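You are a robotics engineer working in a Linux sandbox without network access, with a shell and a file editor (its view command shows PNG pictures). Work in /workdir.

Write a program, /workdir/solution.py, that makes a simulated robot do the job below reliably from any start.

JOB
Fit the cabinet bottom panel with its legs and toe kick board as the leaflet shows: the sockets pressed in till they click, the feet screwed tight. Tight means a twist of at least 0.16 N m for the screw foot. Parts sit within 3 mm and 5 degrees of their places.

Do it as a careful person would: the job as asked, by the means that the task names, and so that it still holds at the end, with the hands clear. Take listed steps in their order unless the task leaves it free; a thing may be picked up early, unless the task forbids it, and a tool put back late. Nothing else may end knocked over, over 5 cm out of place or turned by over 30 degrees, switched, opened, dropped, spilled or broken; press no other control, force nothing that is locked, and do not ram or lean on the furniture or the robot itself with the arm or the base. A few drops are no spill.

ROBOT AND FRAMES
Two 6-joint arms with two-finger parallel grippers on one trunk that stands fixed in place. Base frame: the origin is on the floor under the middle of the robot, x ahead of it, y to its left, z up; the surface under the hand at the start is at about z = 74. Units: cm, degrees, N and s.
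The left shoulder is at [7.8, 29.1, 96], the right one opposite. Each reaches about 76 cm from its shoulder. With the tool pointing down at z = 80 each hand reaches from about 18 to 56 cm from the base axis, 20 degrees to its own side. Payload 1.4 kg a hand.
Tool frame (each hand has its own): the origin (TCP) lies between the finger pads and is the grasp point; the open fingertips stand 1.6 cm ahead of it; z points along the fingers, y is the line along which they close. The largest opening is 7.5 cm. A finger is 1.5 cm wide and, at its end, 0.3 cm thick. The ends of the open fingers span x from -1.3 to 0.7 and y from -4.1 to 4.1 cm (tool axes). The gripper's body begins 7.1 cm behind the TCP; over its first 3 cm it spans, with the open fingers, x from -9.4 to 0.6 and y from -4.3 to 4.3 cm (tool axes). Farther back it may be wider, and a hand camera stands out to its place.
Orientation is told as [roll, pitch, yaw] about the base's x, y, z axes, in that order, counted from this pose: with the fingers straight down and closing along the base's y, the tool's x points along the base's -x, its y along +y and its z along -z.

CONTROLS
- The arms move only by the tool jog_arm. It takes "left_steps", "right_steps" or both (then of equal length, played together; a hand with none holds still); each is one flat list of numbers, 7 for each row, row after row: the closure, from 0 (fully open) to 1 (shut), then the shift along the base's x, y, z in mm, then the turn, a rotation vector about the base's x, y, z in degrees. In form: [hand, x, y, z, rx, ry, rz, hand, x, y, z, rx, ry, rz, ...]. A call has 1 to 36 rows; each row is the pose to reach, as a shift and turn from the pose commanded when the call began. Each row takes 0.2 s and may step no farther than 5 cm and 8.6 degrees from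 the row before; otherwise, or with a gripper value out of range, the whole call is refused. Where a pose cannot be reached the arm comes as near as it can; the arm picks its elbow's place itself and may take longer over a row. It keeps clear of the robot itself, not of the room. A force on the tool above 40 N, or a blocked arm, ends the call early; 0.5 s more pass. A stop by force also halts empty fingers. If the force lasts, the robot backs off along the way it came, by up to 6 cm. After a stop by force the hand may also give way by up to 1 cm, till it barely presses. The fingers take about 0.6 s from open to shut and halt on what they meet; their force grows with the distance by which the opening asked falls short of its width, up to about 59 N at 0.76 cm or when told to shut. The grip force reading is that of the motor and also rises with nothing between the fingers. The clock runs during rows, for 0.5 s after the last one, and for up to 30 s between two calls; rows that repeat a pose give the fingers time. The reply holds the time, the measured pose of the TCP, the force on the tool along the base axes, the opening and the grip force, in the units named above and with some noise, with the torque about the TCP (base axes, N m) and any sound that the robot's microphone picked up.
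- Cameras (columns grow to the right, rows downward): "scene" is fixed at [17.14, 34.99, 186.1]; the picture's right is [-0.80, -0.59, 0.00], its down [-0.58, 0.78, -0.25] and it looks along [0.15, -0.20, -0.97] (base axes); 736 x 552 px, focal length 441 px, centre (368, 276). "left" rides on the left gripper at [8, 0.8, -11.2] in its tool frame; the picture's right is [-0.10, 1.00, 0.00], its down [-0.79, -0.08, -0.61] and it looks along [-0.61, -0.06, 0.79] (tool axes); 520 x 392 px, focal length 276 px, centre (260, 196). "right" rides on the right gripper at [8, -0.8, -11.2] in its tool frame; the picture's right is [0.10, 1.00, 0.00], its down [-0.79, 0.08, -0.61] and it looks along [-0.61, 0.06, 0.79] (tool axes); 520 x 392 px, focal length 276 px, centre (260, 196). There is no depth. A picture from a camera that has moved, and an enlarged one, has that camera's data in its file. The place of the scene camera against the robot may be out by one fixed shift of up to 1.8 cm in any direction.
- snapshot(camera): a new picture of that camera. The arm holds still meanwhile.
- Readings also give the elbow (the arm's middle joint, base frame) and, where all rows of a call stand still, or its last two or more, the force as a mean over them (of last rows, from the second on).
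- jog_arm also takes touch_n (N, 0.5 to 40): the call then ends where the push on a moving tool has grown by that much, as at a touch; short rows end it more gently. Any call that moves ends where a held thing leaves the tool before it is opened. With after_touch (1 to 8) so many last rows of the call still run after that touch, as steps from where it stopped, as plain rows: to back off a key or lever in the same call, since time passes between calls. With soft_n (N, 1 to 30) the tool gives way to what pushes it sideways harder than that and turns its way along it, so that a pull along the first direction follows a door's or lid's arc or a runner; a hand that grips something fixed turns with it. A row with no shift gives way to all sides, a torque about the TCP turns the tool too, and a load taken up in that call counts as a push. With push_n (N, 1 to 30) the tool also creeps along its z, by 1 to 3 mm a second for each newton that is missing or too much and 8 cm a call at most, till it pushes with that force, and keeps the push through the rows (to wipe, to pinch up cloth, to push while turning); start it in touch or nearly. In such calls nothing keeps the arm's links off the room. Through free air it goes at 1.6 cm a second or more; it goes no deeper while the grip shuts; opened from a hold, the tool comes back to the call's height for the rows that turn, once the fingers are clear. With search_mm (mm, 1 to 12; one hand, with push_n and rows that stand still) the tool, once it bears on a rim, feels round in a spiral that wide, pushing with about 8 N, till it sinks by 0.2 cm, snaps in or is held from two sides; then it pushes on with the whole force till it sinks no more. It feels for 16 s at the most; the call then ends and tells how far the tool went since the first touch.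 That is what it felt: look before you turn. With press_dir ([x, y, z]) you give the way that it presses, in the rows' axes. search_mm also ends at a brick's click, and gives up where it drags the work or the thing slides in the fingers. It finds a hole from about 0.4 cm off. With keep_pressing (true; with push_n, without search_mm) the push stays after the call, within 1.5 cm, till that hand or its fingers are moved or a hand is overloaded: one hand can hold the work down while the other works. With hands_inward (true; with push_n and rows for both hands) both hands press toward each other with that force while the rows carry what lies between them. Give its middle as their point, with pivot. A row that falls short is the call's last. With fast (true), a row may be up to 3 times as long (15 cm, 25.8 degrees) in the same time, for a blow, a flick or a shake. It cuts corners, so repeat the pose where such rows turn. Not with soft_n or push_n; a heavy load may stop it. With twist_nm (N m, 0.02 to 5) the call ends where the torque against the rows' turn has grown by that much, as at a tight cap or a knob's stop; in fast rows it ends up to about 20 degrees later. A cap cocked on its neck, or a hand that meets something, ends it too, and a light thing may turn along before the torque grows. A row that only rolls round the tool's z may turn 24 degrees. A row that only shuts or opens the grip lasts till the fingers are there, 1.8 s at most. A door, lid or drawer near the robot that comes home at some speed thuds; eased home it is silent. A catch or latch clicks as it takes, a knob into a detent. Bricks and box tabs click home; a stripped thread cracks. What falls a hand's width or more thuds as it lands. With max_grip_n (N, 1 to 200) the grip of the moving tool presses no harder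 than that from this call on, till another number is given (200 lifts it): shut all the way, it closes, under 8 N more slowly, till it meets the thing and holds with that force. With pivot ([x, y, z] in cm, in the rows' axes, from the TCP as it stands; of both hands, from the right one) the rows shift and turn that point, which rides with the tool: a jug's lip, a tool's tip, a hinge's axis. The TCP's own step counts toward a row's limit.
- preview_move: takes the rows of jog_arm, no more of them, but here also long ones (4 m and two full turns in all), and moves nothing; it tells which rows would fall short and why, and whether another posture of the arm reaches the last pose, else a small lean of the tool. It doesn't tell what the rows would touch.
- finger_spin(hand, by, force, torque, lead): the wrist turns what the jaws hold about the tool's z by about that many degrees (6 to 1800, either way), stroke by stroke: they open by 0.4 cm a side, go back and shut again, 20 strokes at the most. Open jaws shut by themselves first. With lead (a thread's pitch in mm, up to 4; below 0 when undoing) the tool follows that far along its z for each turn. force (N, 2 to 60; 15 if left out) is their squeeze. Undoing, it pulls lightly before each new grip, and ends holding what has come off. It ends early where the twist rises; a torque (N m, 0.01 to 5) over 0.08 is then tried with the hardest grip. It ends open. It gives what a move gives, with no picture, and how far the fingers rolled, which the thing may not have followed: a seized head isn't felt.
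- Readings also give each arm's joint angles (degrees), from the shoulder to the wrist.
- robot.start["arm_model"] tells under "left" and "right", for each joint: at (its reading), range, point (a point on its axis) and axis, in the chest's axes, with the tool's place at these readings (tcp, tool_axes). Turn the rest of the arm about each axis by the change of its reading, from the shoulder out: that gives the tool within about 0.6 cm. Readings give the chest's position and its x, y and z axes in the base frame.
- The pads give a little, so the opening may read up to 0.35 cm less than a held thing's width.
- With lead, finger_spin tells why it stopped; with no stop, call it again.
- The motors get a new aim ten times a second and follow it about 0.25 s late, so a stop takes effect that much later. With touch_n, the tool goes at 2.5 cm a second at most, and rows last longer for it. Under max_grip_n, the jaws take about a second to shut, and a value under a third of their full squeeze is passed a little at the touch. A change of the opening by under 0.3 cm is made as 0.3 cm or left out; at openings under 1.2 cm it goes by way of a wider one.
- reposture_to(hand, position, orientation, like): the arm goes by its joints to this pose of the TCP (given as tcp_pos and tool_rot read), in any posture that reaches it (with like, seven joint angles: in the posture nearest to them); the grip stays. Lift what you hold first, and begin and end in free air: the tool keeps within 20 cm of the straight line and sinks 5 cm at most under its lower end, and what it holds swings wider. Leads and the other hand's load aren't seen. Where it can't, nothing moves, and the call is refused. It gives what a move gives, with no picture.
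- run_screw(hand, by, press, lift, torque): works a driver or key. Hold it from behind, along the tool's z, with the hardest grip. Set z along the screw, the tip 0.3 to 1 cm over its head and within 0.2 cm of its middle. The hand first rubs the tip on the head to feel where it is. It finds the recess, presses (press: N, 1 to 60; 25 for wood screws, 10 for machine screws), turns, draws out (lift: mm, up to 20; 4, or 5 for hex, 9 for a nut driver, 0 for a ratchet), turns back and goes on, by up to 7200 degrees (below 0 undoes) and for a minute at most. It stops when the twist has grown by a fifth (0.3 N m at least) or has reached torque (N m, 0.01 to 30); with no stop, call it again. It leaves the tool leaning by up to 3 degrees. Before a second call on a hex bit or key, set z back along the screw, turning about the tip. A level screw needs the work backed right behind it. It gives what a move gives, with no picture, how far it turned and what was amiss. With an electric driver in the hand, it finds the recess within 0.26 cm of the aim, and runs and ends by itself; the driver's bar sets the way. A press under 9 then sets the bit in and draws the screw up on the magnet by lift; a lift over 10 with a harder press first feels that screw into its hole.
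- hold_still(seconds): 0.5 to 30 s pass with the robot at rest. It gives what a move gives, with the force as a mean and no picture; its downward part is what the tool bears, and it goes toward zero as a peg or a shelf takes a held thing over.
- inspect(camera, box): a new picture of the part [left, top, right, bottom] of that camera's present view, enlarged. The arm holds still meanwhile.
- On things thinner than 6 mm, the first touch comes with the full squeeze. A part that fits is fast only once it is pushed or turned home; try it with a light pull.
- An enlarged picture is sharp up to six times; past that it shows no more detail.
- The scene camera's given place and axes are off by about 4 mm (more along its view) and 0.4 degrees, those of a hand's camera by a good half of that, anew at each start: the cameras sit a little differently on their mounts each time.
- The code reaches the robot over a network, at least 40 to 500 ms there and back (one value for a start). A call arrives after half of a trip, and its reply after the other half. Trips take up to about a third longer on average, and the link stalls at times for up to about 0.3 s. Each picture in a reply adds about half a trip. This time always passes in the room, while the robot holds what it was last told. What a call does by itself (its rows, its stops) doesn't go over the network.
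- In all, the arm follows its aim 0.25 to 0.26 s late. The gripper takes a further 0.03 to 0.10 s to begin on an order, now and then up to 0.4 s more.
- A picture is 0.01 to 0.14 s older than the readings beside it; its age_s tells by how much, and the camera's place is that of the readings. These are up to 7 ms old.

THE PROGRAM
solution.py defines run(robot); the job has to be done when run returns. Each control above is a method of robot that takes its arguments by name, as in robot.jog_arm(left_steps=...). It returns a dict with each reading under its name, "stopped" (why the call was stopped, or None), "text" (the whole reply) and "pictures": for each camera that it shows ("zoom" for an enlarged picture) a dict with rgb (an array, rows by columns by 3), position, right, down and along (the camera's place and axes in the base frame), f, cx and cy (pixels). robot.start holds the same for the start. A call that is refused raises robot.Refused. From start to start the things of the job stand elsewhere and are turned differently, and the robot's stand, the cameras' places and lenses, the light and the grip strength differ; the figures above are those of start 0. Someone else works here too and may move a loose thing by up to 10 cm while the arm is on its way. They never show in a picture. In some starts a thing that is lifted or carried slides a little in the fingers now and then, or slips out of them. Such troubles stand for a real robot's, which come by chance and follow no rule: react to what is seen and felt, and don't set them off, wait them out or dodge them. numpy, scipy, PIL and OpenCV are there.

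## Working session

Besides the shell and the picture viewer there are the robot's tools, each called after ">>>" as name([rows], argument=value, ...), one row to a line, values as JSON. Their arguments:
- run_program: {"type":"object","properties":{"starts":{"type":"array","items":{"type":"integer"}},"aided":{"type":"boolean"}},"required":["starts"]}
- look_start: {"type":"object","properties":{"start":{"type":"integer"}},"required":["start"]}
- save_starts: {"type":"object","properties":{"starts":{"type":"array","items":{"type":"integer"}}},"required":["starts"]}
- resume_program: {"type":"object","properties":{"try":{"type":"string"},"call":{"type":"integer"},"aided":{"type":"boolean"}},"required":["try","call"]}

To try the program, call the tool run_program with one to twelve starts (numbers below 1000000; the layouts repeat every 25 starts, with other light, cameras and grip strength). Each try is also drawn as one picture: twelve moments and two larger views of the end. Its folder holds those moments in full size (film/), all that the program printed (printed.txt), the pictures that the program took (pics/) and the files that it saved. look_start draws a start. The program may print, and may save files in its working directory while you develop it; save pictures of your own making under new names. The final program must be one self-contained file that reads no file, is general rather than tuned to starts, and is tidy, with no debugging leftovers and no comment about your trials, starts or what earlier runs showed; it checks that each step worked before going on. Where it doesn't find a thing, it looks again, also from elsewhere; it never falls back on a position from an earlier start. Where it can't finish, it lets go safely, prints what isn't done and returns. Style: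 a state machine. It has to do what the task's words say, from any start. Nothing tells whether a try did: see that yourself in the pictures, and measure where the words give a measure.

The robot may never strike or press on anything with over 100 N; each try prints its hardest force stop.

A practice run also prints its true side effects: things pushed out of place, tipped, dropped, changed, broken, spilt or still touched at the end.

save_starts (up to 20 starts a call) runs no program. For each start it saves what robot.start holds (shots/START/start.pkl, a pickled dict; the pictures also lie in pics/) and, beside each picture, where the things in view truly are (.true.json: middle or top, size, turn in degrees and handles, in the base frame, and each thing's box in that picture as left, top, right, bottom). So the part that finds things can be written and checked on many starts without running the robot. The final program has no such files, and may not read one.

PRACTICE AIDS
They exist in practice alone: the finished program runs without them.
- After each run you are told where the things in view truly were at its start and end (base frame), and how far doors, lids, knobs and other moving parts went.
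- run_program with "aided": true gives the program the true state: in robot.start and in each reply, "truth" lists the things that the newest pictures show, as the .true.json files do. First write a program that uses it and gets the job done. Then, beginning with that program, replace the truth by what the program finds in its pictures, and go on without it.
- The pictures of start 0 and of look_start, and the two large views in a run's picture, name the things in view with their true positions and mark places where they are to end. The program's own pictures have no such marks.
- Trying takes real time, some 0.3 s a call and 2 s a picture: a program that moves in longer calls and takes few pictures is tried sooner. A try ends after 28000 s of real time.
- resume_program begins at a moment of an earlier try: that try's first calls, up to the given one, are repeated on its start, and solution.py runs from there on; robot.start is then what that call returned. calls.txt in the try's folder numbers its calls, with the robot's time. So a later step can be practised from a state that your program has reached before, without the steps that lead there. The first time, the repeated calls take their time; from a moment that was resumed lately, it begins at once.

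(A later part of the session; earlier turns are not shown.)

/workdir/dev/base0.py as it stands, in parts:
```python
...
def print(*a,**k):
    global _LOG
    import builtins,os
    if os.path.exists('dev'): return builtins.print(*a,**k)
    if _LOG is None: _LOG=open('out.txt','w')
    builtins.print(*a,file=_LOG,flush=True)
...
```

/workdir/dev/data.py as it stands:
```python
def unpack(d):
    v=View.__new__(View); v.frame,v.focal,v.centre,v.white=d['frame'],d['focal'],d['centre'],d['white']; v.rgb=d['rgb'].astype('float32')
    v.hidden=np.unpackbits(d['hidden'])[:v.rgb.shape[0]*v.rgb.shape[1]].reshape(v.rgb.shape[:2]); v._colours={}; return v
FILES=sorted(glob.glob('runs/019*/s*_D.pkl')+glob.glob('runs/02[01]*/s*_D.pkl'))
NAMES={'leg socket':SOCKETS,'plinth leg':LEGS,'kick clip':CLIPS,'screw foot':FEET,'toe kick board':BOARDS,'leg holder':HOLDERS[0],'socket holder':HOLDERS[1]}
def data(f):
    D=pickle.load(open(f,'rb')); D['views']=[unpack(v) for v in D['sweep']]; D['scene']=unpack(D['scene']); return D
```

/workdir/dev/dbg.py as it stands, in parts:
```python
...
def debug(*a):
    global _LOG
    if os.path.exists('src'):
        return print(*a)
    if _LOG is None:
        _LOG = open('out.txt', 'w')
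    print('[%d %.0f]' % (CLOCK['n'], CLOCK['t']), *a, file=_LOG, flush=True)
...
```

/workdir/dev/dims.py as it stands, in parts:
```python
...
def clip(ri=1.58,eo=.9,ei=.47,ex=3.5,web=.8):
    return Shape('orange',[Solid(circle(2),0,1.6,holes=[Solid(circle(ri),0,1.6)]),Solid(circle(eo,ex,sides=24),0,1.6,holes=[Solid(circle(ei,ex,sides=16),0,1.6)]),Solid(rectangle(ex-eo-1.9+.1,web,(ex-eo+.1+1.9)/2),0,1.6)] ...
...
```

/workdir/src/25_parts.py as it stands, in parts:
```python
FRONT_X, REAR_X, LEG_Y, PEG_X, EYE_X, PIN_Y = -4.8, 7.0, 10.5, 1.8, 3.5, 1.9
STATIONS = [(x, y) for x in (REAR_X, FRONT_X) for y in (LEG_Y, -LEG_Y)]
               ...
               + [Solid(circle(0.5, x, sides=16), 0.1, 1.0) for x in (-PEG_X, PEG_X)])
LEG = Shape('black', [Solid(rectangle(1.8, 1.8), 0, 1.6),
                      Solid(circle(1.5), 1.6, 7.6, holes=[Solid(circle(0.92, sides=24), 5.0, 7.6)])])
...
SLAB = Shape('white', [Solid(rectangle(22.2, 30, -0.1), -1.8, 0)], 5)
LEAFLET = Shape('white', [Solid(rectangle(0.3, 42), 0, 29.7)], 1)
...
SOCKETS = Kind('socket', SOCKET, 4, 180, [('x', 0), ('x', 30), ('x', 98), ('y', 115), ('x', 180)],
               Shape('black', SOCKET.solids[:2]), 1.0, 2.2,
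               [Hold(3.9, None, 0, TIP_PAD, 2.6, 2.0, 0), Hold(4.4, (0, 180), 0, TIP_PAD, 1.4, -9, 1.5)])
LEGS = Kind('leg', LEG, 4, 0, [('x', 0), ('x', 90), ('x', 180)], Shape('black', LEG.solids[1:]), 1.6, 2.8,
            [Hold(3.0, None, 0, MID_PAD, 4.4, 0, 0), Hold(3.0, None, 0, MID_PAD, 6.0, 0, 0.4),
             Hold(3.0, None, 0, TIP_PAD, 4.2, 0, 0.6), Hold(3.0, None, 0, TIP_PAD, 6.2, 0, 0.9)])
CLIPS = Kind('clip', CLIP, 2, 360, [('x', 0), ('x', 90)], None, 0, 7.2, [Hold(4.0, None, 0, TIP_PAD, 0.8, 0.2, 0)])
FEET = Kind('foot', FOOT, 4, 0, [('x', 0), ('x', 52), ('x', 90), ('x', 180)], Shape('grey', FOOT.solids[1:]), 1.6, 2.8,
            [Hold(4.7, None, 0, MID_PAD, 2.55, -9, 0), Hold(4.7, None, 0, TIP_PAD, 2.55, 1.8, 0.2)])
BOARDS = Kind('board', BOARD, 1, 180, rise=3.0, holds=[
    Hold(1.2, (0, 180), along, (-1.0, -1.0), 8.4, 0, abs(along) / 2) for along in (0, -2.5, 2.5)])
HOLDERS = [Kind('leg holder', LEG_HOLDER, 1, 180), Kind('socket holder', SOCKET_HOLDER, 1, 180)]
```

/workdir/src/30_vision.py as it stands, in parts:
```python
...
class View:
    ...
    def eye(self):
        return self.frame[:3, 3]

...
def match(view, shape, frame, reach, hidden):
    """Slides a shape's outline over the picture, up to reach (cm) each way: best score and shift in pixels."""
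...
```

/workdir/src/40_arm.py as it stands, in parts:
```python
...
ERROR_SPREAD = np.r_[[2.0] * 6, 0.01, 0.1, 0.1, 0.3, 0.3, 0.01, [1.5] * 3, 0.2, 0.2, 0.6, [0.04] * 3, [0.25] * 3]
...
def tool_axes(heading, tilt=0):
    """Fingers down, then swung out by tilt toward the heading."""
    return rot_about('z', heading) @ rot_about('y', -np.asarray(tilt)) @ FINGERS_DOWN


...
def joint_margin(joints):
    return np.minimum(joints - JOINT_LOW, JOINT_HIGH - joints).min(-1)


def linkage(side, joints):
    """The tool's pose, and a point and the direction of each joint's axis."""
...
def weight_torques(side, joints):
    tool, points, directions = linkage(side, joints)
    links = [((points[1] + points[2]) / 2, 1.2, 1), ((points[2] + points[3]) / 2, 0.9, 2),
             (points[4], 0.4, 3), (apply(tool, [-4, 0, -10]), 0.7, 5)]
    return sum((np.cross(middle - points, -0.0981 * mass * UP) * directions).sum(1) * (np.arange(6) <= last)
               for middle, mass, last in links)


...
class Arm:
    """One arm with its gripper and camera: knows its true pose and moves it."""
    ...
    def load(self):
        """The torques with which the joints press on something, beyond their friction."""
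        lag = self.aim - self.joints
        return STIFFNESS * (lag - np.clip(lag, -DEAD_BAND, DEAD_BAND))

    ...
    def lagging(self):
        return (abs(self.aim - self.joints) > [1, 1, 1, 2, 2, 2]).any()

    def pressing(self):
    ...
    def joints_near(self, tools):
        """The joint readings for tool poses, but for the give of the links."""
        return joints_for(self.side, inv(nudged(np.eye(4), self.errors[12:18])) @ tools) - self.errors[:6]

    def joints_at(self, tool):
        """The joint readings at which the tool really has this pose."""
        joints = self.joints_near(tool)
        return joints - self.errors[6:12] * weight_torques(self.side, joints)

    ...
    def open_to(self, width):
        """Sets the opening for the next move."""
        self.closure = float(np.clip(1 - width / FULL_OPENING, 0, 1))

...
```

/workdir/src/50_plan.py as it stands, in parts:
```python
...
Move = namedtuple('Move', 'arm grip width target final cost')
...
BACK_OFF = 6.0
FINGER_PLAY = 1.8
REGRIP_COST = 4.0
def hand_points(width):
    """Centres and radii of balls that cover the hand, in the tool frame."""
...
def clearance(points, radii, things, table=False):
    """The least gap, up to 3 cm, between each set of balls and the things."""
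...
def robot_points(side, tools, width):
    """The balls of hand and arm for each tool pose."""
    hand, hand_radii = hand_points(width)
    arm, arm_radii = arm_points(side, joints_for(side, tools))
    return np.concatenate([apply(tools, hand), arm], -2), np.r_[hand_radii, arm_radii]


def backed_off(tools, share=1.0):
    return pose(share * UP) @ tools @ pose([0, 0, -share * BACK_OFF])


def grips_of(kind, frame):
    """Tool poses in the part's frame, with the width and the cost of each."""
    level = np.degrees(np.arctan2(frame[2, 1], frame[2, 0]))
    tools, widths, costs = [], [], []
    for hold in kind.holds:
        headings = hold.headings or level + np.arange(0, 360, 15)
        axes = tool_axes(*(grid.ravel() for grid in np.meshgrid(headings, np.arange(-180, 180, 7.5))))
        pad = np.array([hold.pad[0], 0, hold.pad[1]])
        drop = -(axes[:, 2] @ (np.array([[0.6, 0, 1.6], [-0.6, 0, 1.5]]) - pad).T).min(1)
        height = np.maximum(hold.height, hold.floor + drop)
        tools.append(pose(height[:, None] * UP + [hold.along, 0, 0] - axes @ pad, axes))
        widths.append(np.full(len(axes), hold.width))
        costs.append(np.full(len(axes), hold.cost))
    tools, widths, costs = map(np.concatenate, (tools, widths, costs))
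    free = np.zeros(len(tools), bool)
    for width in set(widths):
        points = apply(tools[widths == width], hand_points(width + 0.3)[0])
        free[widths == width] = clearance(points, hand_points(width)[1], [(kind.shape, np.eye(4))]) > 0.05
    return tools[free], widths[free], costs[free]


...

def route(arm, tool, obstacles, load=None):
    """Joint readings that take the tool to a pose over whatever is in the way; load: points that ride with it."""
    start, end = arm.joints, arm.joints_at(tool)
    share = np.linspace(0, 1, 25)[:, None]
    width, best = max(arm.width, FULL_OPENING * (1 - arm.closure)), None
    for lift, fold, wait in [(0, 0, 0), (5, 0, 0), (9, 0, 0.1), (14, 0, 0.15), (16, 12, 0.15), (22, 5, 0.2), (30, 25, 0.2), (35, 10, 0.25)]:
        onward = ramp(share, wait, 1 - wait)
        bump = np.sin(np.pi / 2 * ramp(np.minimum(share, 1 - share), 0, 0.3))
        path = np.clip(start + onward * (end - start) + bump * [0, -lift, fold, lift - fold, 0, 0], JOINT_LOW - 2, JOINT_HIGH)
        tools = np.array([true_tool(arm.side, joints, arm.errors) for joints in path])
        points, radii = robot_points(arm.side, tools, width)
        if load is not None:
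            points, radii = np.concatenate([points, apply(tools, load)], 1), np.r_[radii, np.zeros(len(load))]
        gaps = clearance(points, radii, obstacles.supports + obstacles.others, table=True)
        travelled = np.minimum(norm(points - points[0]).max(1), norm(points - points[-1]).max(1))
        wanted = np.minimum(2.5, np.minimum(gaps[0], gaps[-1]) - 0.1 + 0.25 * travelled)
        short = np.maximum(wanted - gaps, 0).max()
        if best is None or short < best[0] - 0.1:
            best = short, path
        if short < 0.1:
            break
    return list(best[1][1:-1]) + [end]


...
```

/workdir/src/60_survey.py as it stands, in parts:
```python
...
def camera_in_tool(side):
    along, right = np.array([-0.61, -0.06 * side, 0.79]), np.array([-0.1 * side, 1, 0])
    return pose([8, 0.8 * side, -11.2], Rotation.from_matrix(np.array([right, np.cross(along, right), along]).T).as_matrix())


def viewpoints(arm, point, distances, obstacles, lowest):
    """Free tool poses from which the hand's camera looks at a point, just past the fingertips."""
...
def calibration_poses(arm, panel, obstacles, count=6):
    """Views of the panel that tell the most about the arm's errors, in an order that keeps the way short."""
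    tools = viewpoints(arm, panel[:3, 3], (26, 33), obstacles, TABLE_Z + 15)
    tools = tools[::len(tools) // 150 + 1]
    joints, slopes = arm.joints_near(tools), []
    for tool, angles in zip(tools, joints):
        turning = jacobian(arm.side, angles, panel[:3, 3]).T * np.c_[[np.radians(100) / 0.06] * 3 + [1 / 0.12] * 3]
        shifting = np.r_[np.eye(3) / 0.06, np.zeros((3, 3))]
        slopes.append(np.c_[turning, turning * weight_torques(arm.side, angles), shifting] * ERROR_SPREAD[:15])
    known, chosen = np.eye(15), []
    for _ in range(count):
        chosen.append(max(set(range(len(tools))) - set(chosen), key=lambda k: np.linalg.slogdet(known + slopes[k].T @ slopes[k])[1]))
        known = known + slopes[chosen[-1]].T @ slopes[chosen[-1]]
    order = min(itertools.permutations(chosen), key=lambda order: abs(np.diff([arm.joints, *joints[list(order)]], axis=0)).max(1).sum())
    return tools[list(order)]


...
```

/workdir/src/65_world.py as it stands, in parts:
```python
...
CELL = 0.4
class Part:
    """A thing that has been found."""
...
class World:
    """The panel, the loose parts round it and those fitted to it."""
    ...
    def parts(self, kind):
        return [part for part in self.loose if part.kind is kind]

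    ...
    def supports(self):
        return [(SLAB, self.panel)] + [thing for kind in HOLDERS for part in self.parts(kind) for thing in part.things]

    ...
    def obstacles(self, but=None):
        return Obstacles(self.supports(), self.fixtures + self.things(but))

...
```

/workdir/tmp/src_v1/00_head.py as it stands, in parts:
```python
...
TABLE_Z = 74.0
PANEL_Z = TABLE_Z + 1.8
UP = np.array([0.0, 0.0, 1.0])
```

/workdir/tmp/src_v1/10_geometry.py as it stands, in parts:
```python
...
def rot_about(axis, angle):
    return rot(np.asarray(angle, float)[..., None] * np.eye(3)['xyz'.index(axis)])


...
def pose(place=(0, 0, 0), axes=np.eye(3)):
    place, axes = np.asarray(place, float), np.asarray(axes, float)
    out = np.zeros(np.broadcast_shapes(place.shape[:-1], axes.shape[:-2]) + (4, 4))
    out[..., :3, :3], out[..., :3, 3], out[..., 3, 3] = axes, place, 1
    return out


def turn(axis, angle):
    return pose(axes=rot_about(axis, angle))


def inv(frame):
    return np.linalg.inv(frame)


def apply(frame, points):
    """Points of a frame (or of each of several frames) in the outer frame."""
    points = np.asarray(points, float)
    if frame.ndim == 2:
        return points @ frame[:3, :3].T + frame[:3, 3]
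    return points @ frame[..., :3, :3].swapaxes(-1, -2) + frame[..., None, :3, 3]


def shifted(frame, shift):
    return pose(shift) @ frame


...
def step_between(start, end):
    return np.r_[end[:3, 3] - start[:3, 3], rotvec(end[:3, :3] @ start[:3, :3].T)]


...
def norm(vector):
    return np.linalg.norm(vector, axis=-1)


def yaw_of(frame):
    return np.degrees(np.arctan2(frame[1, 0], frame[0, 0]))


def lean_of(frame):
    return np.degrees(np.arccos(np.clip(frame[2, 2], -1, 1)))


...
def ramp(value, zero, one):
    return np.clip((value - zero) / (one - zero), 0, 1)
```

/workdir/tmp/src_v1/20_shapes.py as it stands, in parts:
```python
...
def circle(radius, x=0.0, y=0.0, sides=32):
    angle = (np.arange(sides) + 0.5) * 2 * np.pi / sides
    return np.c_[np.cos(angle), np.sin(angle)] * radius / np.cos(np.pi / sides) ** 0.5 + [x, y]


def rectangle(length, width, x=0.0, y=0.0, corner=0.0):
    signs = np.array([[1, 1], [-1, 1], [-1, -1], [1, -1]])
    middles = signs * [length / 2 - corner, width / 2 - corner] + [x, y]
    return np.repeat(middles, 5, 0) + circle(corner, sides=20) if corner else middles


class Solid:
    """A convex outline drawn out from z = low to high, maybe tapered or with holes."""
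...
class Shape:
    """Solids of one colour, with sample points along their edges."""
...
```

View /workdir/tmp/a.jpg

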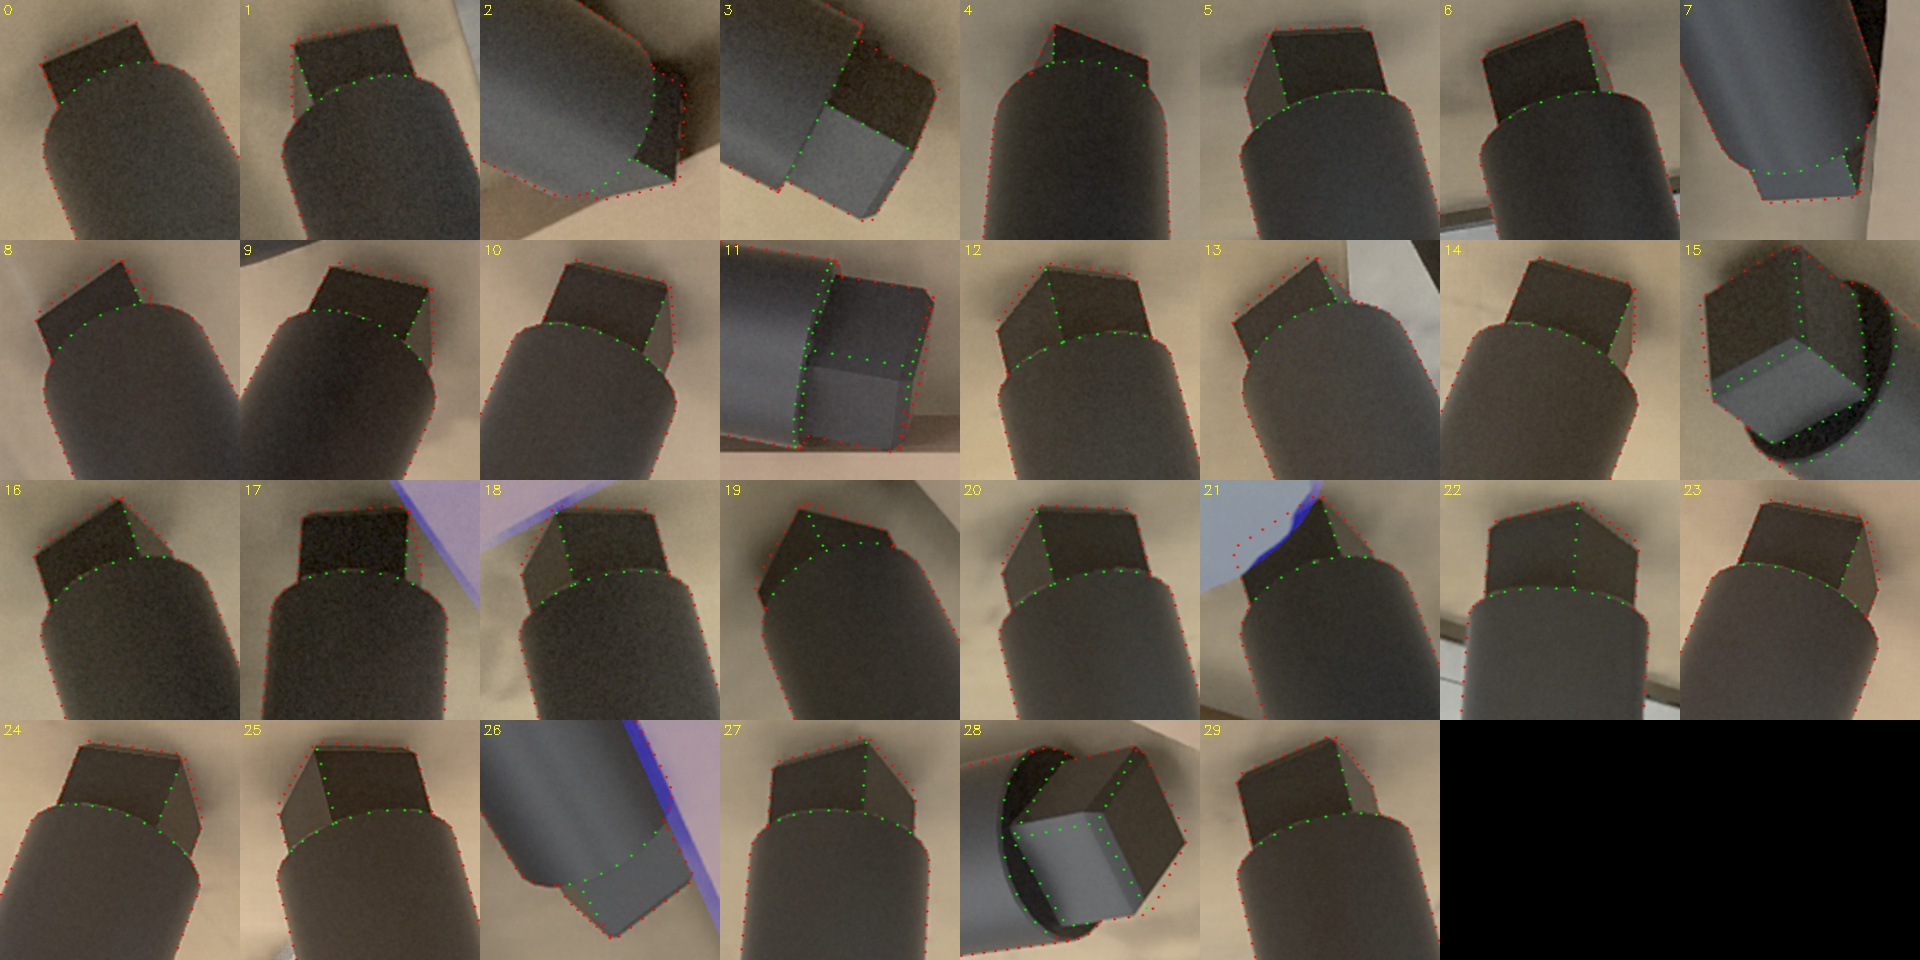

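```bash
cd /workdir && python - <<'EOF'
s=open('src/25_parts.py').read()
s=s.replace("LEG = Shape('black', [Solid(rectangle(1.8, 1.8), 0, 1.6),","LEG = Shape('black', [Solid(rectangle(1.5, 1.5), 0, 0.15, rectangle(1.78, 1.78)), Solid(rectangle(1.78, 1.78), 0.15, 1.6),")
s=s.replace("Shape('black', LEG.solids[1:])","Shape('black', LEG.solids[2:])")
open('src/25_parts.py','w').write(s)

s=open('src/40_arm.py').read()
s=s.replace("""        return (abs(self.aim - self.joints) > [1, 1, 1, 2, 2, 2]).any()
""","""        lag = step_between(self.reading, linkage(self.side, self.aim)[0])
        return norm(lag[:3]) > 1.3 or norm(lag[3:]) > 3
""")
open('src/40_arm.py','w').write(s)

s=open('src/50_plan.py').read()
a=s.index("def grips_of"); b=s.index("def route")
s=s[:a]+'''def grip_at(hold, headings, tilts):
    """Tool poses in the part's frame."""
    axes = tool_axes(headings, tilts)
    pad = np.array([hold.pad[0], 0, hold.pad[1]])
    drop = -(axes[:, 2] @ (np.array([[0.6, 0, 1.6], [-0.6, 0, 1.5]]) - pad).T).min(1)
    return pose(np.maximum(hold.height, hold.floor + drop)[:, None] * UP + [hold.along, 0, 0] - axes @ pad, axes)


def grips_of(part):
    """The ways to take a part: tool poses in its frame, with the width and the cost of each."""
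    level = np.degrees(np.arctan2(part.frame[2, 1], part.frame[2, 0]))
    grips, widths, costs = [], [], []
    for hold in part.kind.holds:
        headings = hold.headings or level + np.arange(0, 360, 15)
        tools = grip_at(hold, *(grid.ravel() for grid in np.meshgrid(headings, np.arange(-180, 180, 7.5))))
        tools = tools[(tools[:, 2, 2] < -0.25) | ((part.frame @ tools)[:, 2, 2] < -0.25)]
        points, radii = hand_points(hold.width + 0.3)
        tools = tools[clearance(apply(tools, points), radii, [(part.kind.shape, np.eye(4))]) > 0.05]
        grips, widths, costs = [*grips, *tools], widths + [hold.width] * len(tools), costs + [hold.cost] * len(tools)
    return np.array(grips), np.array(widths), np.array(costs, float)


def posture_costs(arm, tools, rise):
    """How awkward it is to work at each tool pose; infinite where the arm can't."""
    costs = np.full(len(tools), np.inf)
    lowest = apply(tools, [[0, 2, 1.5], [0, -2, 1.5], [-9.4, 0, -4.7], [10, 0, -11]])[..., 2].min(-1)
    able = (tools[:, 2, 2] < -0.25) & (abs(tools[:, 2, 1]) < 0.65) & (lowest > TABLE_Z)
    able[able] = joint_margin(arm.joints_near(tools[able])) > 4
    tools = tools[able]
    margin = np.min([joint_margin(arm.joints_near(at)) for at in (tools, shifted(tools, rise * UP), backed_off(tools))], 0)
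    tilt = np.degrees(np.arccos(-tools[:, 2, 2].clip(-1, 1)))
    outward = np.degrees(np.arcsin(-tools[:, 2, 0].clip(-1, 1)))
    costs[able] = np.where(margin > 4, (tilt / 50) ** 2 + 3 * ramp(margin, 22, 4) ** 2 + 4 * tools[:, 2, 1] ** 2
                           + 0.5 * ramp(outward, 15, -15), np.inf)
    return costs


def crowding_costs(arm, tools, widths, rise, obstacles):
    """What it costs to come so near to other things at each tool pose; infinite where the hand would hit them."""
    costs = np.zeros(len(tools))
    for width in set(widths):
        at = tools[widths == width]
        opened = np.stack([at, backed_off(at, 0.33), backed_off(at, 0.67), backed_off(at)], 1)
        shut = np.stack([at, shifted(at, 0.5 * rise * UP), shifted(at, rise * UP)], 1)
        (wide, radii), (narrow, _) = robot_points(arm.side, opened, width + FINGER_PLAY), robot_points(arm.side, shut, width)
        points = np.concatenate([wide, narrow], 1)
        under = clearance(points, radii, obstacles.supports, table=True).min(1)
        beside = clearance(points, radii, obstacles.others).min(1)
        costs[widths == width] = np.where((under > 0.05) & (beside > 0.15), 3 * ramp(beside, 1.6, 0.15) ** 2, np.inf)
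    return costs


def cheapest_carries(costs, seats, regrip, direct):
    """The best run of up to three carries (grip, from, to) from place 0 to one of the places 1 to seats, and its cost."""
    reached, runs, best = np.r_[0, np.full(costs.shape[1] - 1, np.inf)], {0: []}, (None, np.inf)
    for count in range(3):
        taking = reached + costs
        putting = taking.min(1)[:, None] + costs
        grips, reached = putting.argmin(0), putting.min(0)
        sources = taking.argmin(1)[grips]
        runs = {place: runs[sources[place]] + [(grips[place], sources[place], place)] for place in np.flatnonzero(np.isfinite(reached))}
        seat = 1 + reached[1:seats + 1].argmin()
        if reached[seat] < best[1] and (direct or count):
            best = runs[seat], reached[seat]
        reached[:seats + 1] = np.inf
        reached += regrip
    return best


def choose_move(arms, part, seats, stops, obstacles, direct=True, held=None):
    """The next carry of a part: to one of its seats, or to a stop from which another grip gets it further.

    direct: whether it may go to a seat at once.  held: the Move whose grip already holds it.
    """
    grips, widths, extra = grips_of(part)
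    if held:
        grips, widths, extra = np.r_[grips, [held.grip]], np.r_[widths, held.width], np.r_[extra, 0]
    places = np.array([part.frame, *seats, *stops])
    rises, weights = np.array([(LIFT, 1)] + [(part.kind.rise, 1.5)] * len(seats) + [(LIFT, 0.6)] * len(stops)).T
    costs = np.array([[weight * posture_costs(arm, place @ grips, rise) + extra / 2 for arm in arms]
                      for place, rise, weight in zip(places, rises, weights)])
    for tool in part.shunned:
        costs[0] += 3 * (norm((part.frame @ grips)[:, :3, :3] - tool[:3, :3]).sum(1) < 0.9)
    if held:
        costs[0] = np.inf
        costs[0, arms.index(held.arm), -1] = 0
    costs = costs.reshape(len(places), -1).T
    checked = np.isinf(costs)
    checked[:, 0] |= bool(held)
    for _ in range(150):
        carries, total = cheapest_carries(costs, len(seats), REGRIP_COST * (1 + part.set_downs), direct)
        if not carries:
            break
        if all(checked[row, ends].all() for row, *ends in carries):
            row, _, place = carries[0]
            owner, grip = divmod(row, len(grips))
            return Move(arms[owner], grips[grip], widths[grip], places[place], place <= len(seats), total)
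        for _, *ends in carries:
            rows = np.argsort(np.where(checked[:, ends].all(1), np.inf, costs[:, ends].sum(1)))[:24]
            for place, (owner, arm) in itertools.product(ends, enumerate(arms)):
                mine = rows[~checked[rows, place] & (rows // len(grips) == owner)]
                grip = mine % len(grips)
                costs[mine, place] += crowding_costs(arm, places[place] @ grips[grip], widths[grip], rises[place], obstacles)
                checked[mine, place] = True
    return None


def choose_stroke(arms, seat, obstacles):
    """The arm, and the tool poses round a foot (clockwise, 7.5 degrees apart) that turn it farthest in one stroke."""
    headings, best = np.arange(360, -360, -7.5), (-np.inf, None, None)
    for arm, tilt in itertools.product(arms, (0, 8, 16, 24, 32, 45)):
        grips = grip_at(FEET.holds[0], headings, np.full(len(headings), tilt))
        costs = posture_costs(arm, seat @ grips, 1.5)
        able = np.flatnonzero(costs < 3.2)
        costs[able] += crowding_costs(arm, seat @ grips[able], np.full(len(able), FEET.holds[0].width), 1.5, obstacles) / 3
        for run in np.split(np.arange(len(costs)), np.flatnonzero(~(costs < 4))):
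            merit = len(run) * (1 - abs(tilt - 16) / 100)
            if len(run) > 5 and merit > best[0]:
                best = merit, arm, grips[run[1:]]
    return best[1:]


'''+s[b:]
s=s.replace("FINGER_PLAY = 1.8","LIFT = 2.8\nFINGER_PLAY = 1.8")
s=s.replace("    return list(best[1][1:-1]) + [end]","    if best[0] > 0.3: debug('   route short', best[0])\n    return list(best[1][1:-1]) + [end]")
open('src/50_plan.py','w').write(s)

s=open('src/60_survey.py').read()
s=s.replace("""    tools = viewpoints(arm, panel[:3, 3], (26, 33), obstacles, TABLE_Z + 15)
    tools = tools[::len(tools) // 150 + 1]
""","""    tools = viewpoints(arm, panel[:3, 3], (26, 33, 41, 50), obstacles, TABLE_Z + 15)
    tools = tools[::len(tools) // 250 + 1]
    if len(tools) < count:
        return tools
""")
s=s.replace("""        slopes.append(np.c_[turning, turning * weight_torques(arm.side, angles), shifting] * ERROR_SPREAD[:15])
""","""        blur = max(norm(apply(tool, camera_in_tool(arm.side)[:3, 3]) - panel[:3, 3]) / 33, 1) ** 2
        slopes.append(np.c_[turning, turning * weight_torques(arm.side, angles), shifting] * ERROR_SPREAD[:15] / blur)
""")
open('src/60_survey.py','w').write(s)

s=open('src/65_world.py').read()
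s+='''
    def seats(self, kind, station):
        """The poses in which a part sits right at a station."""
        x, y = STATIONS[station]
        place, headings = {'socket': ([x, y, -1], (90, -90)), 'leg': ([x, y, 1], range(0, 360, 90)),
                           'clip': ([x, y, 2.6], [180]), 'foot': ([x, y, 7], range(0, 360, 30)),
                           'board': ([x - EYE_X - PIN_Y, 0, 0], [-90])}[kind.name]
        return self.panel @ pose(place, rot_about('z', headings))

    def stops(self, part):
        """Poses in which a part can stand free for a while, near the middle of the table."""
        shape, long = part.kind.shape, part.kind is BOARDS
        places = apply(self.panel, [[x, y, -1.8] for x in np.arange(-15.5, 21, 2.5) for y in np.arange(-45, 46, 2.5)])
        frames = pose(places[:, None], rot_about('z', np.arange(0, 180, 15) if long else [0])).reshape(-1, 4, 4)
        sole = np.c_[np.linspace(-16, 16, 13), np.zeros((13, 2))] if long else np.c_[circle(norm(shape.corners[:, :2]).max(), sides=8), np.zeros(8)]
        points = apply(frames, sole)
        cells = np.clip((points - self.grid[0, 0])[..., :2] / CELL, 0, np.array(self.table.shape) - 1).astype(int)
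        level = (clearance(points + UP, 0, self.supports()) > 1.5) & self.table[cells[..., 0], cells[..., 1]].all(1)
        for support, frame in self.supports():
            if long != (support is SLAB):
                inside = (abs(apply(inv(frame) @ frames, sole / 2)[..., :2]) < (support.size[:2] / 2 - 0.5 if long else 5.5)).all((1, 2))
                frames[inside, 2, 3] += 1.8
                level |= inside
        frames = frames[level]
        body = np.concatenate([sole + height * UP for height in np.linspace(1, shape.size[2], 3)])
        room = clearance(apply(frames, body), 2, self.obstacles(part).others)
        frames = frames[room > 0.3]
        costs, chosen = norm(frames[:, :2, 3] - self.panel[:2, 3] * [0.9, 0.6]) / 8 - room[room > 0.3], []
        while len(chosen) < (36 if long else 8) and np.isfinite(costs).any():
            chosen.append(frames[costs.argmin()])
            costs[norm(frames[:, :3, 3] - chosen[-1][:3, 3]) + 25 * norm(frames[:, :3, 0] - chosen[-1][:3, 0]) < (14 if long else 9)] = np.inf
        return [frame @ turn('z', angle) for frame in chosen for angle in range(0, 360, 180 if long else 30)]
'''
open('src/65_world.py','w').write(s)
EOF
cat > tmp/plan1.py <<'EOF'
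exec(open('dev/lib.py').read()); exec(open('dev/data.py').read())
import re,ast
txt=open('tmp/lst.txt').read().split('== start ')[1:]
class R: start={n+k:v for n,s in (('left',1),('right',-1)) for k,v in dict(_tcp_pos=[8,55*s,100],_tool_rot=[0,0,85*s],_grip_width=7.5,_wrist_torque=[0,0,0]).items()}
PY={}
def layout(i):
    T=[]
    for l in txt[i].split('\n')[1:]:
        m=re.match(r'\s+([a-z ]+) (\[.*?\]) (\[.*?\]) (\S+) (\S+)',l)
        if m: T.append(dict(name=m[1],centre=ast.literal_eval(m[2]),yaw=float(m[4]),tilt=float(m[5])))
    t=json.load(open(glob.glob('shots/%d/pics/*scene*true.json'%i)[0])) if 0 else None
    P=[t for t in T if t['name'].startswith('cab')]; H=[t for t in T if t['name']=='leg holder']
    if P: c=np.round(np.array(P[0]['centre'][:2])/5)*5
    elif H: c=np.round((np.array(H[0]['centre'][:2])+[0,26.2])/5)*5
    else:
        S=[t for t in T if t['name']=='screw foot' and t['centre'][2]==75.8]; B=[t for t in T if t['name']=='leg socket']
        c=np.array(PANELS[i])
    w=World(pose([*c,PANEL_Z])); w.fixtures[1]=(LEAFLET,w.panel@pose([24.5,0,-.9],rot_about('y',31)))
    w.table[:]=abs(w.grid-w.panel[:3,3]-[15,0,0])[...,:2].__lt__([34,62]).all(-1)
    for k,d in zip(HOLDERS,([0,-26.2],[5.8,26.6])):
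        t=[t for t in T if t['name']==k.name]
        w.loose.append(Part(k,pose([*t[0]['centre'][:2],74],rot_about('z',t[0]['yaw']+90)) if t else pose([*(c+d),74])))
    for t in T:
        k=NAMES.get(t['name'])
        if k and k.holds:
            Rr=rot_about('z',t['yaw']-(90 if k is CLIPS else 0))@rot_about('x',t['tilt']); mid=np.array([0,1.05,4.8]) if k is BOARDS else k.shape.middle
            p=Part(k,pose(np.array(t['centre'])-Rr@mid,Rr)); p.sunk=bool(k.sunk) and t['tilt']==0 and p.frame[2,3]>74.12; w.loose.append(p)
    return w
PANELS={}
def simulate(i):
    w=layout(i); arms=[Arm(R,n) for n in ('left','right')]; out=[]; t0=time.time()
    def go(a,tool,obs,load=None):
        route(a,tool,obs,load); a.joints=a.aim=a.joints_at(tool)
    for kind,stations in ((SOCKETS,range(4)),(LEGS,range(4)),(CLIPS,(2,3)),(FEET,range(4)),(BOARDS,(2,))):
        for st in stations:
            for it in range(4):
                if not w.parts(kind): out.append('%s:none'%kind.name); break
                seats=w.seats(kind,st); direct=lambda p:kind is not LEGS or lean_of(p.frame)<10
                ms=[(choose_move(arms,p,seats,[],w.obstacles(p),direct(p)),p) for p in w.parts(kind)]
                if min([m.cost for m,_ in ms if m]+[99])>REGRIP_COST+3: ms=[(choose_move(arms,p,seats,w.stops(p),w.obstacles(p),direct(p)),p) for p in w.parts(kind)]
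                ms=[x for x in ms if x[0]]
                if not ms: out.append('%s:FAIL%s'%(kind.name,[(p.middle-w.panel[:3,3],round(lean_of(p.frame))) for p in w.parts(kind)])); break
                m,p=min(ms,key=lambda x:x[0].cost); a=m.arm; a.width=m.width+1.8; a.open_to(a.width)
                for b in arms:
                    if b is not a: go(b,b.parking,w.obstacles())
                go(a,backed_off(p.frame@m.grip),w.obstacles()); a.joints=a.joints_at(shifted(p.frame@m.grip,LIFT*UP))
                go(a,shifted(m.target@m.grip,((kind.rise if m.final else LIFT))*UP),w.obstacles(p),apply(inv(m.grip),kind.shape.points[::8]))
                out.append('%s%s%.0f/%.0f%s'%(kind.name[0],a.name[0].upper(),m.cost,lean_of(m.target@m.grip@turn('x',180)),'' if m.final else '>(%.0f,%.0f,%.0f)'%(*(m.target[:2,3]-w.panel[:2,3]),yaw_of(m.target))))
                p.frame,p.sunk=m.target,False; a.joints=a.joints_at(backed_off(p.frame@m.grip))
                if m.final:
                    w.loose.remove(p); w.fitted[kind.name,st]=p
                    if kind is FEET:
                        a,g=choose_stroke(arms,m.target,w.obstacles(p)); out[-1]+='{%s%.0f/%.0f}'%(a.name[0],7.5*(len(g)-1),lean_of(g[0]@turn('x',180))) if a else '{NO}'
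                    break
                p.set_downs+=1
    print(i,w.panel[:2,3],'%.0fs'%(time.time()-t0),' '.join(out),flush=True)
if __name__=='__main__':
  for i in map(int,sys.argv[1:]):
    try: simulate(i)
    except KeyError as e: print(i,'no panel',e)
EOF
python tmp/plan1.py 0 1
```

```text
   route short 0.594989458081661
0 [40. 10.] 17s sL0/15 sL0/15 sL1/22 sL1/30 lR2/45 lR1/15 lR1/30 lR11/45>(20,-28,30) lR1/23 cL4/0 cR7/38 fL1/15{l210/16} fR1/15{r142/24} fL5/22{l210/16} foot:FAIL[(array([-17.2, -18.8,  -0.2]), 52)] bR5/15>(-3,-25,-45) bL1/23
   route short 3.2697767052647038
1 [45.  5.] 10s sL0/15 sL1/30 sL0/15 sL1/30 lL1/23 lR2/38 lR2/38 lR2/45 cL4/38 cL6/0 fL1/15{l150/16} fR1/23{r128/24} fR2/30{l210/16} fR1/15{r210/16} bR5/23>(-16,15,90) bL1/0
```

```bash
cd /workdir && sed -i "s/debug('   route short', best\[0\])/debug('   route short %.1f' % best[0], arm.name, start, end, load is not None)/" src/50_plan.py && export OMP_NUM_THREADS=1 && (python tmp/plan1.py $(seq 1 2 19) > tmp/o1.txt 2>&1 & python tmp/plan1.py $(seq 0 2 19) > tmp/o2.txt 2>&1; wait); cat tmp/o1.txt tmp/o2.txt
```

```text
   route short 3.3 left [ 15.69   3.03 134.31  42.18  89.98 105.69] [ 44.6   32.74  88.38  58.12  90.01 -45.4 ] True
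1 [45.  5.] 11s sL0/15 sL1/30 sL0/15 sL1/30 lL1/23 lR2/38 lR2/38 lR2/45 cL4/38 cL6/0 fL1/15{l150/16} fR1/23{r128/24} fR2/30{l210/16} fR1/15{r210/16} bR5/23>(-16,15,90) bL1/0
   route short 0.6 right [-85.36   4.72  94.53  80.19  90.    -0.36] [-18.22   0.54 139.4   33.1   68.29 -72.99] False
   route short 3.3 left [ 15.69   3.03 134.31  42.18  89.98 105.69] [ 44.6   32.74  88.38  58.12  90.01 -45.4 ] True
3 [45.  5.] 13s sL0/15 sL1/30 sL0/15 sL1/30 lL1/15 lR1/30 lR7/68>(-3,0,60) lL1/7 leg:FAIL[(array([ 17.2, -38.4,  -0.3]), 90)] cL4/0 cL3/15 fL1/15{l150/16} fR1/22{r128/24} fR2/30{l210/16} fR0/15{r210/16} bR5/23>(-16,15,90) bL1/0
5 [ 50. -10.] 10s sL1/30 sR1/38 sL0/15 socket:FAIL[(array([18.2, 10.4,  0. ]), 0)] lR1/30 lR1/15 lR1/30 lR3/52 cR4/38 cL9/38>(-13,30,-60) cR4/45 fL2/30{l105/45} fR1/23{r142/32} fR1/15{l150/24} fR3/45{r210/16} bR6/23>(-10,22,60) bL1/23
   route short 0.6 left [-85.36   4.72  94.53  80.19  90.    -0.36] [-10.16  -0.75 141.02  31.6   76.97 -59.3 ] False
   route short 0.9 left [ 55.92  52.31  55.25  53.91 104.58  38.69] [ 35.79   7.16 124.55  33.95  71.83 -52.03] True
7 [40. 10.] 15s sL0/15 sL0/15 sL0/15 sL1/30 lL1/23 lR1/30 leg:FAIL[(array([ -0.4, -35.3,  -0.3]), 90), (array([ 19.4, -35. ,  -0.3]), 90)] leg:FAIL[(array([ -0.4, -35.3,  -0.3]), 90), (array([ 19.4, -35. ,  -0.3]), 90)] cL3/15 cL3/0 fL1/15{l210/16} fR1/15{r142/24} fL1/30{l210/16} fR2/15{l210/16} bR5/15>(-3,-22,-15) bL1/23
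   route short 0.4 left [-21.22  20.38 128.57  30.52  90.01 -35.22] [ 15.85  20.25 104.42  54.69  89.99  15.85] True
   route short 0.6 left [  4.     2.82 152.06  24.77  90.02 -78.  ] [46.13 46.6  61.98 70.56 90.    1.13] True
9 [40. 10.] 15s sL0/15 sL0/15 sL0/15 sL2/8 lL1/30 lR1/15 lR1/30 lR1/23 cL4/0 cL4/0 fL1/15{l210/16} fR1/15{r142/24} fL1/15{l210/16} fR4/30{l210/16} bR4/15>(-6,-25,-45) bL0/15
   route short 0.5 right [  6.38   8.35 130.63  39.53 105.03  86.26] [53.79 48.13 62.55 54.47 96.02 23.07] True
   route short 0.9 right [ 39.57  27.48 126.69  27.87  59.92  84.89] [ 68.09  45.35  70.75  59.01 119.93 -97.96] True
   route short 2.2 left [ 42.5   38.26  79.18  50.41 100.11  41.51] [ 21.22   0.94 130.35  42.62  75.98 -68.11] True
11 [40. 20.] 19s sL0/15 sL0/15 sL0/15 socket:FAIL[(array([27.1, 20. ,  0. ]), 0)] lL1/8 lR1/30 lL2/38 lR1/15 cL4/0 cL4/38 fL1/15{l210/16} fL1/15{l218/8} fL3/23{l210/16} fR4/30{l210/16} bR4/15>(-0,-20,0) bL0/15
   route short 1.5 left [37.37 31.06 91.07 44.93 99.08 36.41] [  8.37   9.17 121.06  46.94  75.1  -81.34] True
13 [45. 25.] 13s sL0/15 sL1/23 sL1/23 sL4/45 lL1/8 lL1/23 lL2/30 lL2/38 cL4/0 cL5/0 fL1/15{l180/16} fL1/15{l158/24} fL1/15{l210/16} fL1/22{l210/16} bR4/15>(-6,-20,0) bL0/15
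   route short 1.1 right [-18.82   9.67 133.53  29.99  52.77 -79.73] [62.54 64.13 38.76 38.16 91.55  2.01] True
   route short 1.0 left [ 57.51  32.6  103.86  42.83  90.02 -71.49] [  0.49   7.66 116.6   55.18  89.98  90.49] True
   route short 1.1 left [ 49.17  43.04  70.9   55.14 101.34  48.19] [ 30.89   4.97 126.09  40.48  77.11 -58.23] True
15 [40. 15.] 13s sL0/15 sL0/15 sL1/38 sL3/30 lL1/23 lL1/23 lR2/38 lR2/38 cL4/0 clip:FAIL[(array([-3.5, 32.1, -1. ]), 0)] fL1/15{l210/16} fL1/23{l150/16} fL2/0{l210/16} foot:FAIL[(array([ 24.1, -11.2,  -0.2]), 0)] bR4/15>(-3,-20,0) bL0/15
17 no panel 17
19 no panel 19
   route short 0.6 right [ 59.39  52.07  74.69  41.43  53.7  -72.08] [ 45.36  12.38 120.6    8.44  90.22   0.28] True
0 [40. 10.] 22s sL0/15 sL0/15 sL1/22 sL1/30 lR2/45 lR1/15 lR1/30 lR11/45>(20,-28,30) lR1/23 cL4/0 cR7/38 fL1/15{l210/16} fR1/15{r142/24} fL5/22{l210/16} foot:FAIL[(array([-17.2, -18.8,  -0.2]), 52)] bR5/15>(-3,-25,-45) bL1/23
2 [50. 10.] 12s sL0/15 sL1/30 sL0/15 sL1/23 lL2/38 lR2/38 lR3/53 leg:FAIL[(array([ 20. , -35.9,  -0.3]), 90)] cL4/0 cL3/15 fL1/23{l142/32} fR2/30{l105/45} fL2/30{l210/16} fR0/15{l150/24} bR5/15>(-6,-28,120) bR1/23
   route short 1.2 left [-26.44  -1.22 148.65  27.77  96.12  54.33] [  2.62  17.23 125.48  34.43  82.83 -72.24] True
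   route short 0.9 left [67.32 55.5  62.24 61.37 90.   -1.68] [  4.45  14.   108.82  56.57  90.01 -40.55] True
   route short 2.2 left [ 42.5   38.26  79.18  50.41 100.11  41.51] [ 21.22   0.94 130.35  42.62  75.98 -68.11] True
4 [40. 20.] 13s sL0/15 sL0/15 sL0/8 sL2/38 lL1/15 lL1/23 lL1/7 lL1/30 cL4/0 cL4/0 fL1/15{l210/16} fL1/15{l218/8} fL2/0{l210/16} fR1/23{l210/16} bR4/15>(-0,-20,0) bL0/15
6 no panel 6
   route short 0.9 left [ 36.55   2.81 135.94  10.54  93.29   5.68] [ 19.23   1.1  132.13  39.5   86.62 -26.57] False
   route short 2.4 left [ 47.21  39.76  76.45  55.74 103.29  61.39] [ 21.22   0.94 130.35  42.62  75.98 -68.11] True
8 [40. 20.] 14s sL0/15 sL0/15 sL1/23 sL1/30 lL1/7 lR1/30 lL2/38 lR6/53 cL4/0 cL4/0 fL1/15{l210/16} fL1/15{l218/8} fL1/15{l210/16} fL1/15{l210/16} bR4/15>(-3,-22,15) bL0/15
10 [45. 10.] 9s sL0/15 sL1/23 sL0/15 sL1/23 lL1/30 lR1/23 lR2/38 lR2/45 cL4/0 cL4/0 fL1/15{l172/16} fR1/23{r120/32} fR2/37{l210/16} foot:none bR5/15>(-6,-20,0) bL1/23
   route short 1.3 right [-85.36   4.72  94.53  80.19  90.    -0.36] [-14.15  -8.12 146.05  11.26  66.29 -34.73] False
   route short 1.0 right [ -8.78   3.46 144.09  -0.3   69.06 -29.76] [42.05 56.55 53.26 31.87 97.33  9.61] True
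   route short 0.6 left [  9.87  71.52  38.39  66.64 104.91 -99.45] [19.64 40.18 77.3  68.35 76.38 63.87] True
   route short 0.5 left [ 42.5   38.26  79.18  50.41 100.11  41.51] [ 17.79  10.83 119.08  44.77  75.67 -71.63] True
12 [45. 20.] 14s sL0/15 sL0/15 sL0/15 sL2/45 lL1/30 lR2/37 lL2/38 leg:FAIL[(array([ -0.5, -35.8,  -0.3]), 90)] cL4/0 cL5/15 fL1/15{l210/8} fL1/15{l142/24} fL1/15{l210/16} fR1/30{l210/16} bR4/15>(-6,-20,0) bL0/15
14 no panel 14
   route short 0.6 left [ 41.95  19.52 126.66  29.12  67.75 -79.25] [ 30.55  50.15  54.04  55.   101.27  28.61] True
16 [45. 15.] 12s sL0/15 sL0/15 sL1/23 sL1/30 lL1/30 lR1/30 lL2/38 lR2/38 cL4/0 cL4/0 fL1/15{l195/8} fL1/22{l135/32} fL2/30{l210/16} foot:FAIL[(array([15.9, -5.4, -0.2]), 0)] bR4/15>(-6,-22,-15) bL0/15
   route short 3.3 left [ 15.69   3.03 134.31  42.18  89.98 105.69] [ 44.6   32.74  88.38  58.12  90.01 -45.4 ] True
18 [45.  5.] 11s sL0/15 sL1/30 sL0/15 sL1/30 lL2/38 lR1/15 lR1/30 leg:FAIL[(array([ 28. , -21.6,   2. ]), 0)] cL4/0 cL3/15 fL1/15{l150/16} fR1/23{r128/24} fR2/30{l210/16} fR1/8{r210/16} bR5/23>(-16,15,90) bL1/0
```

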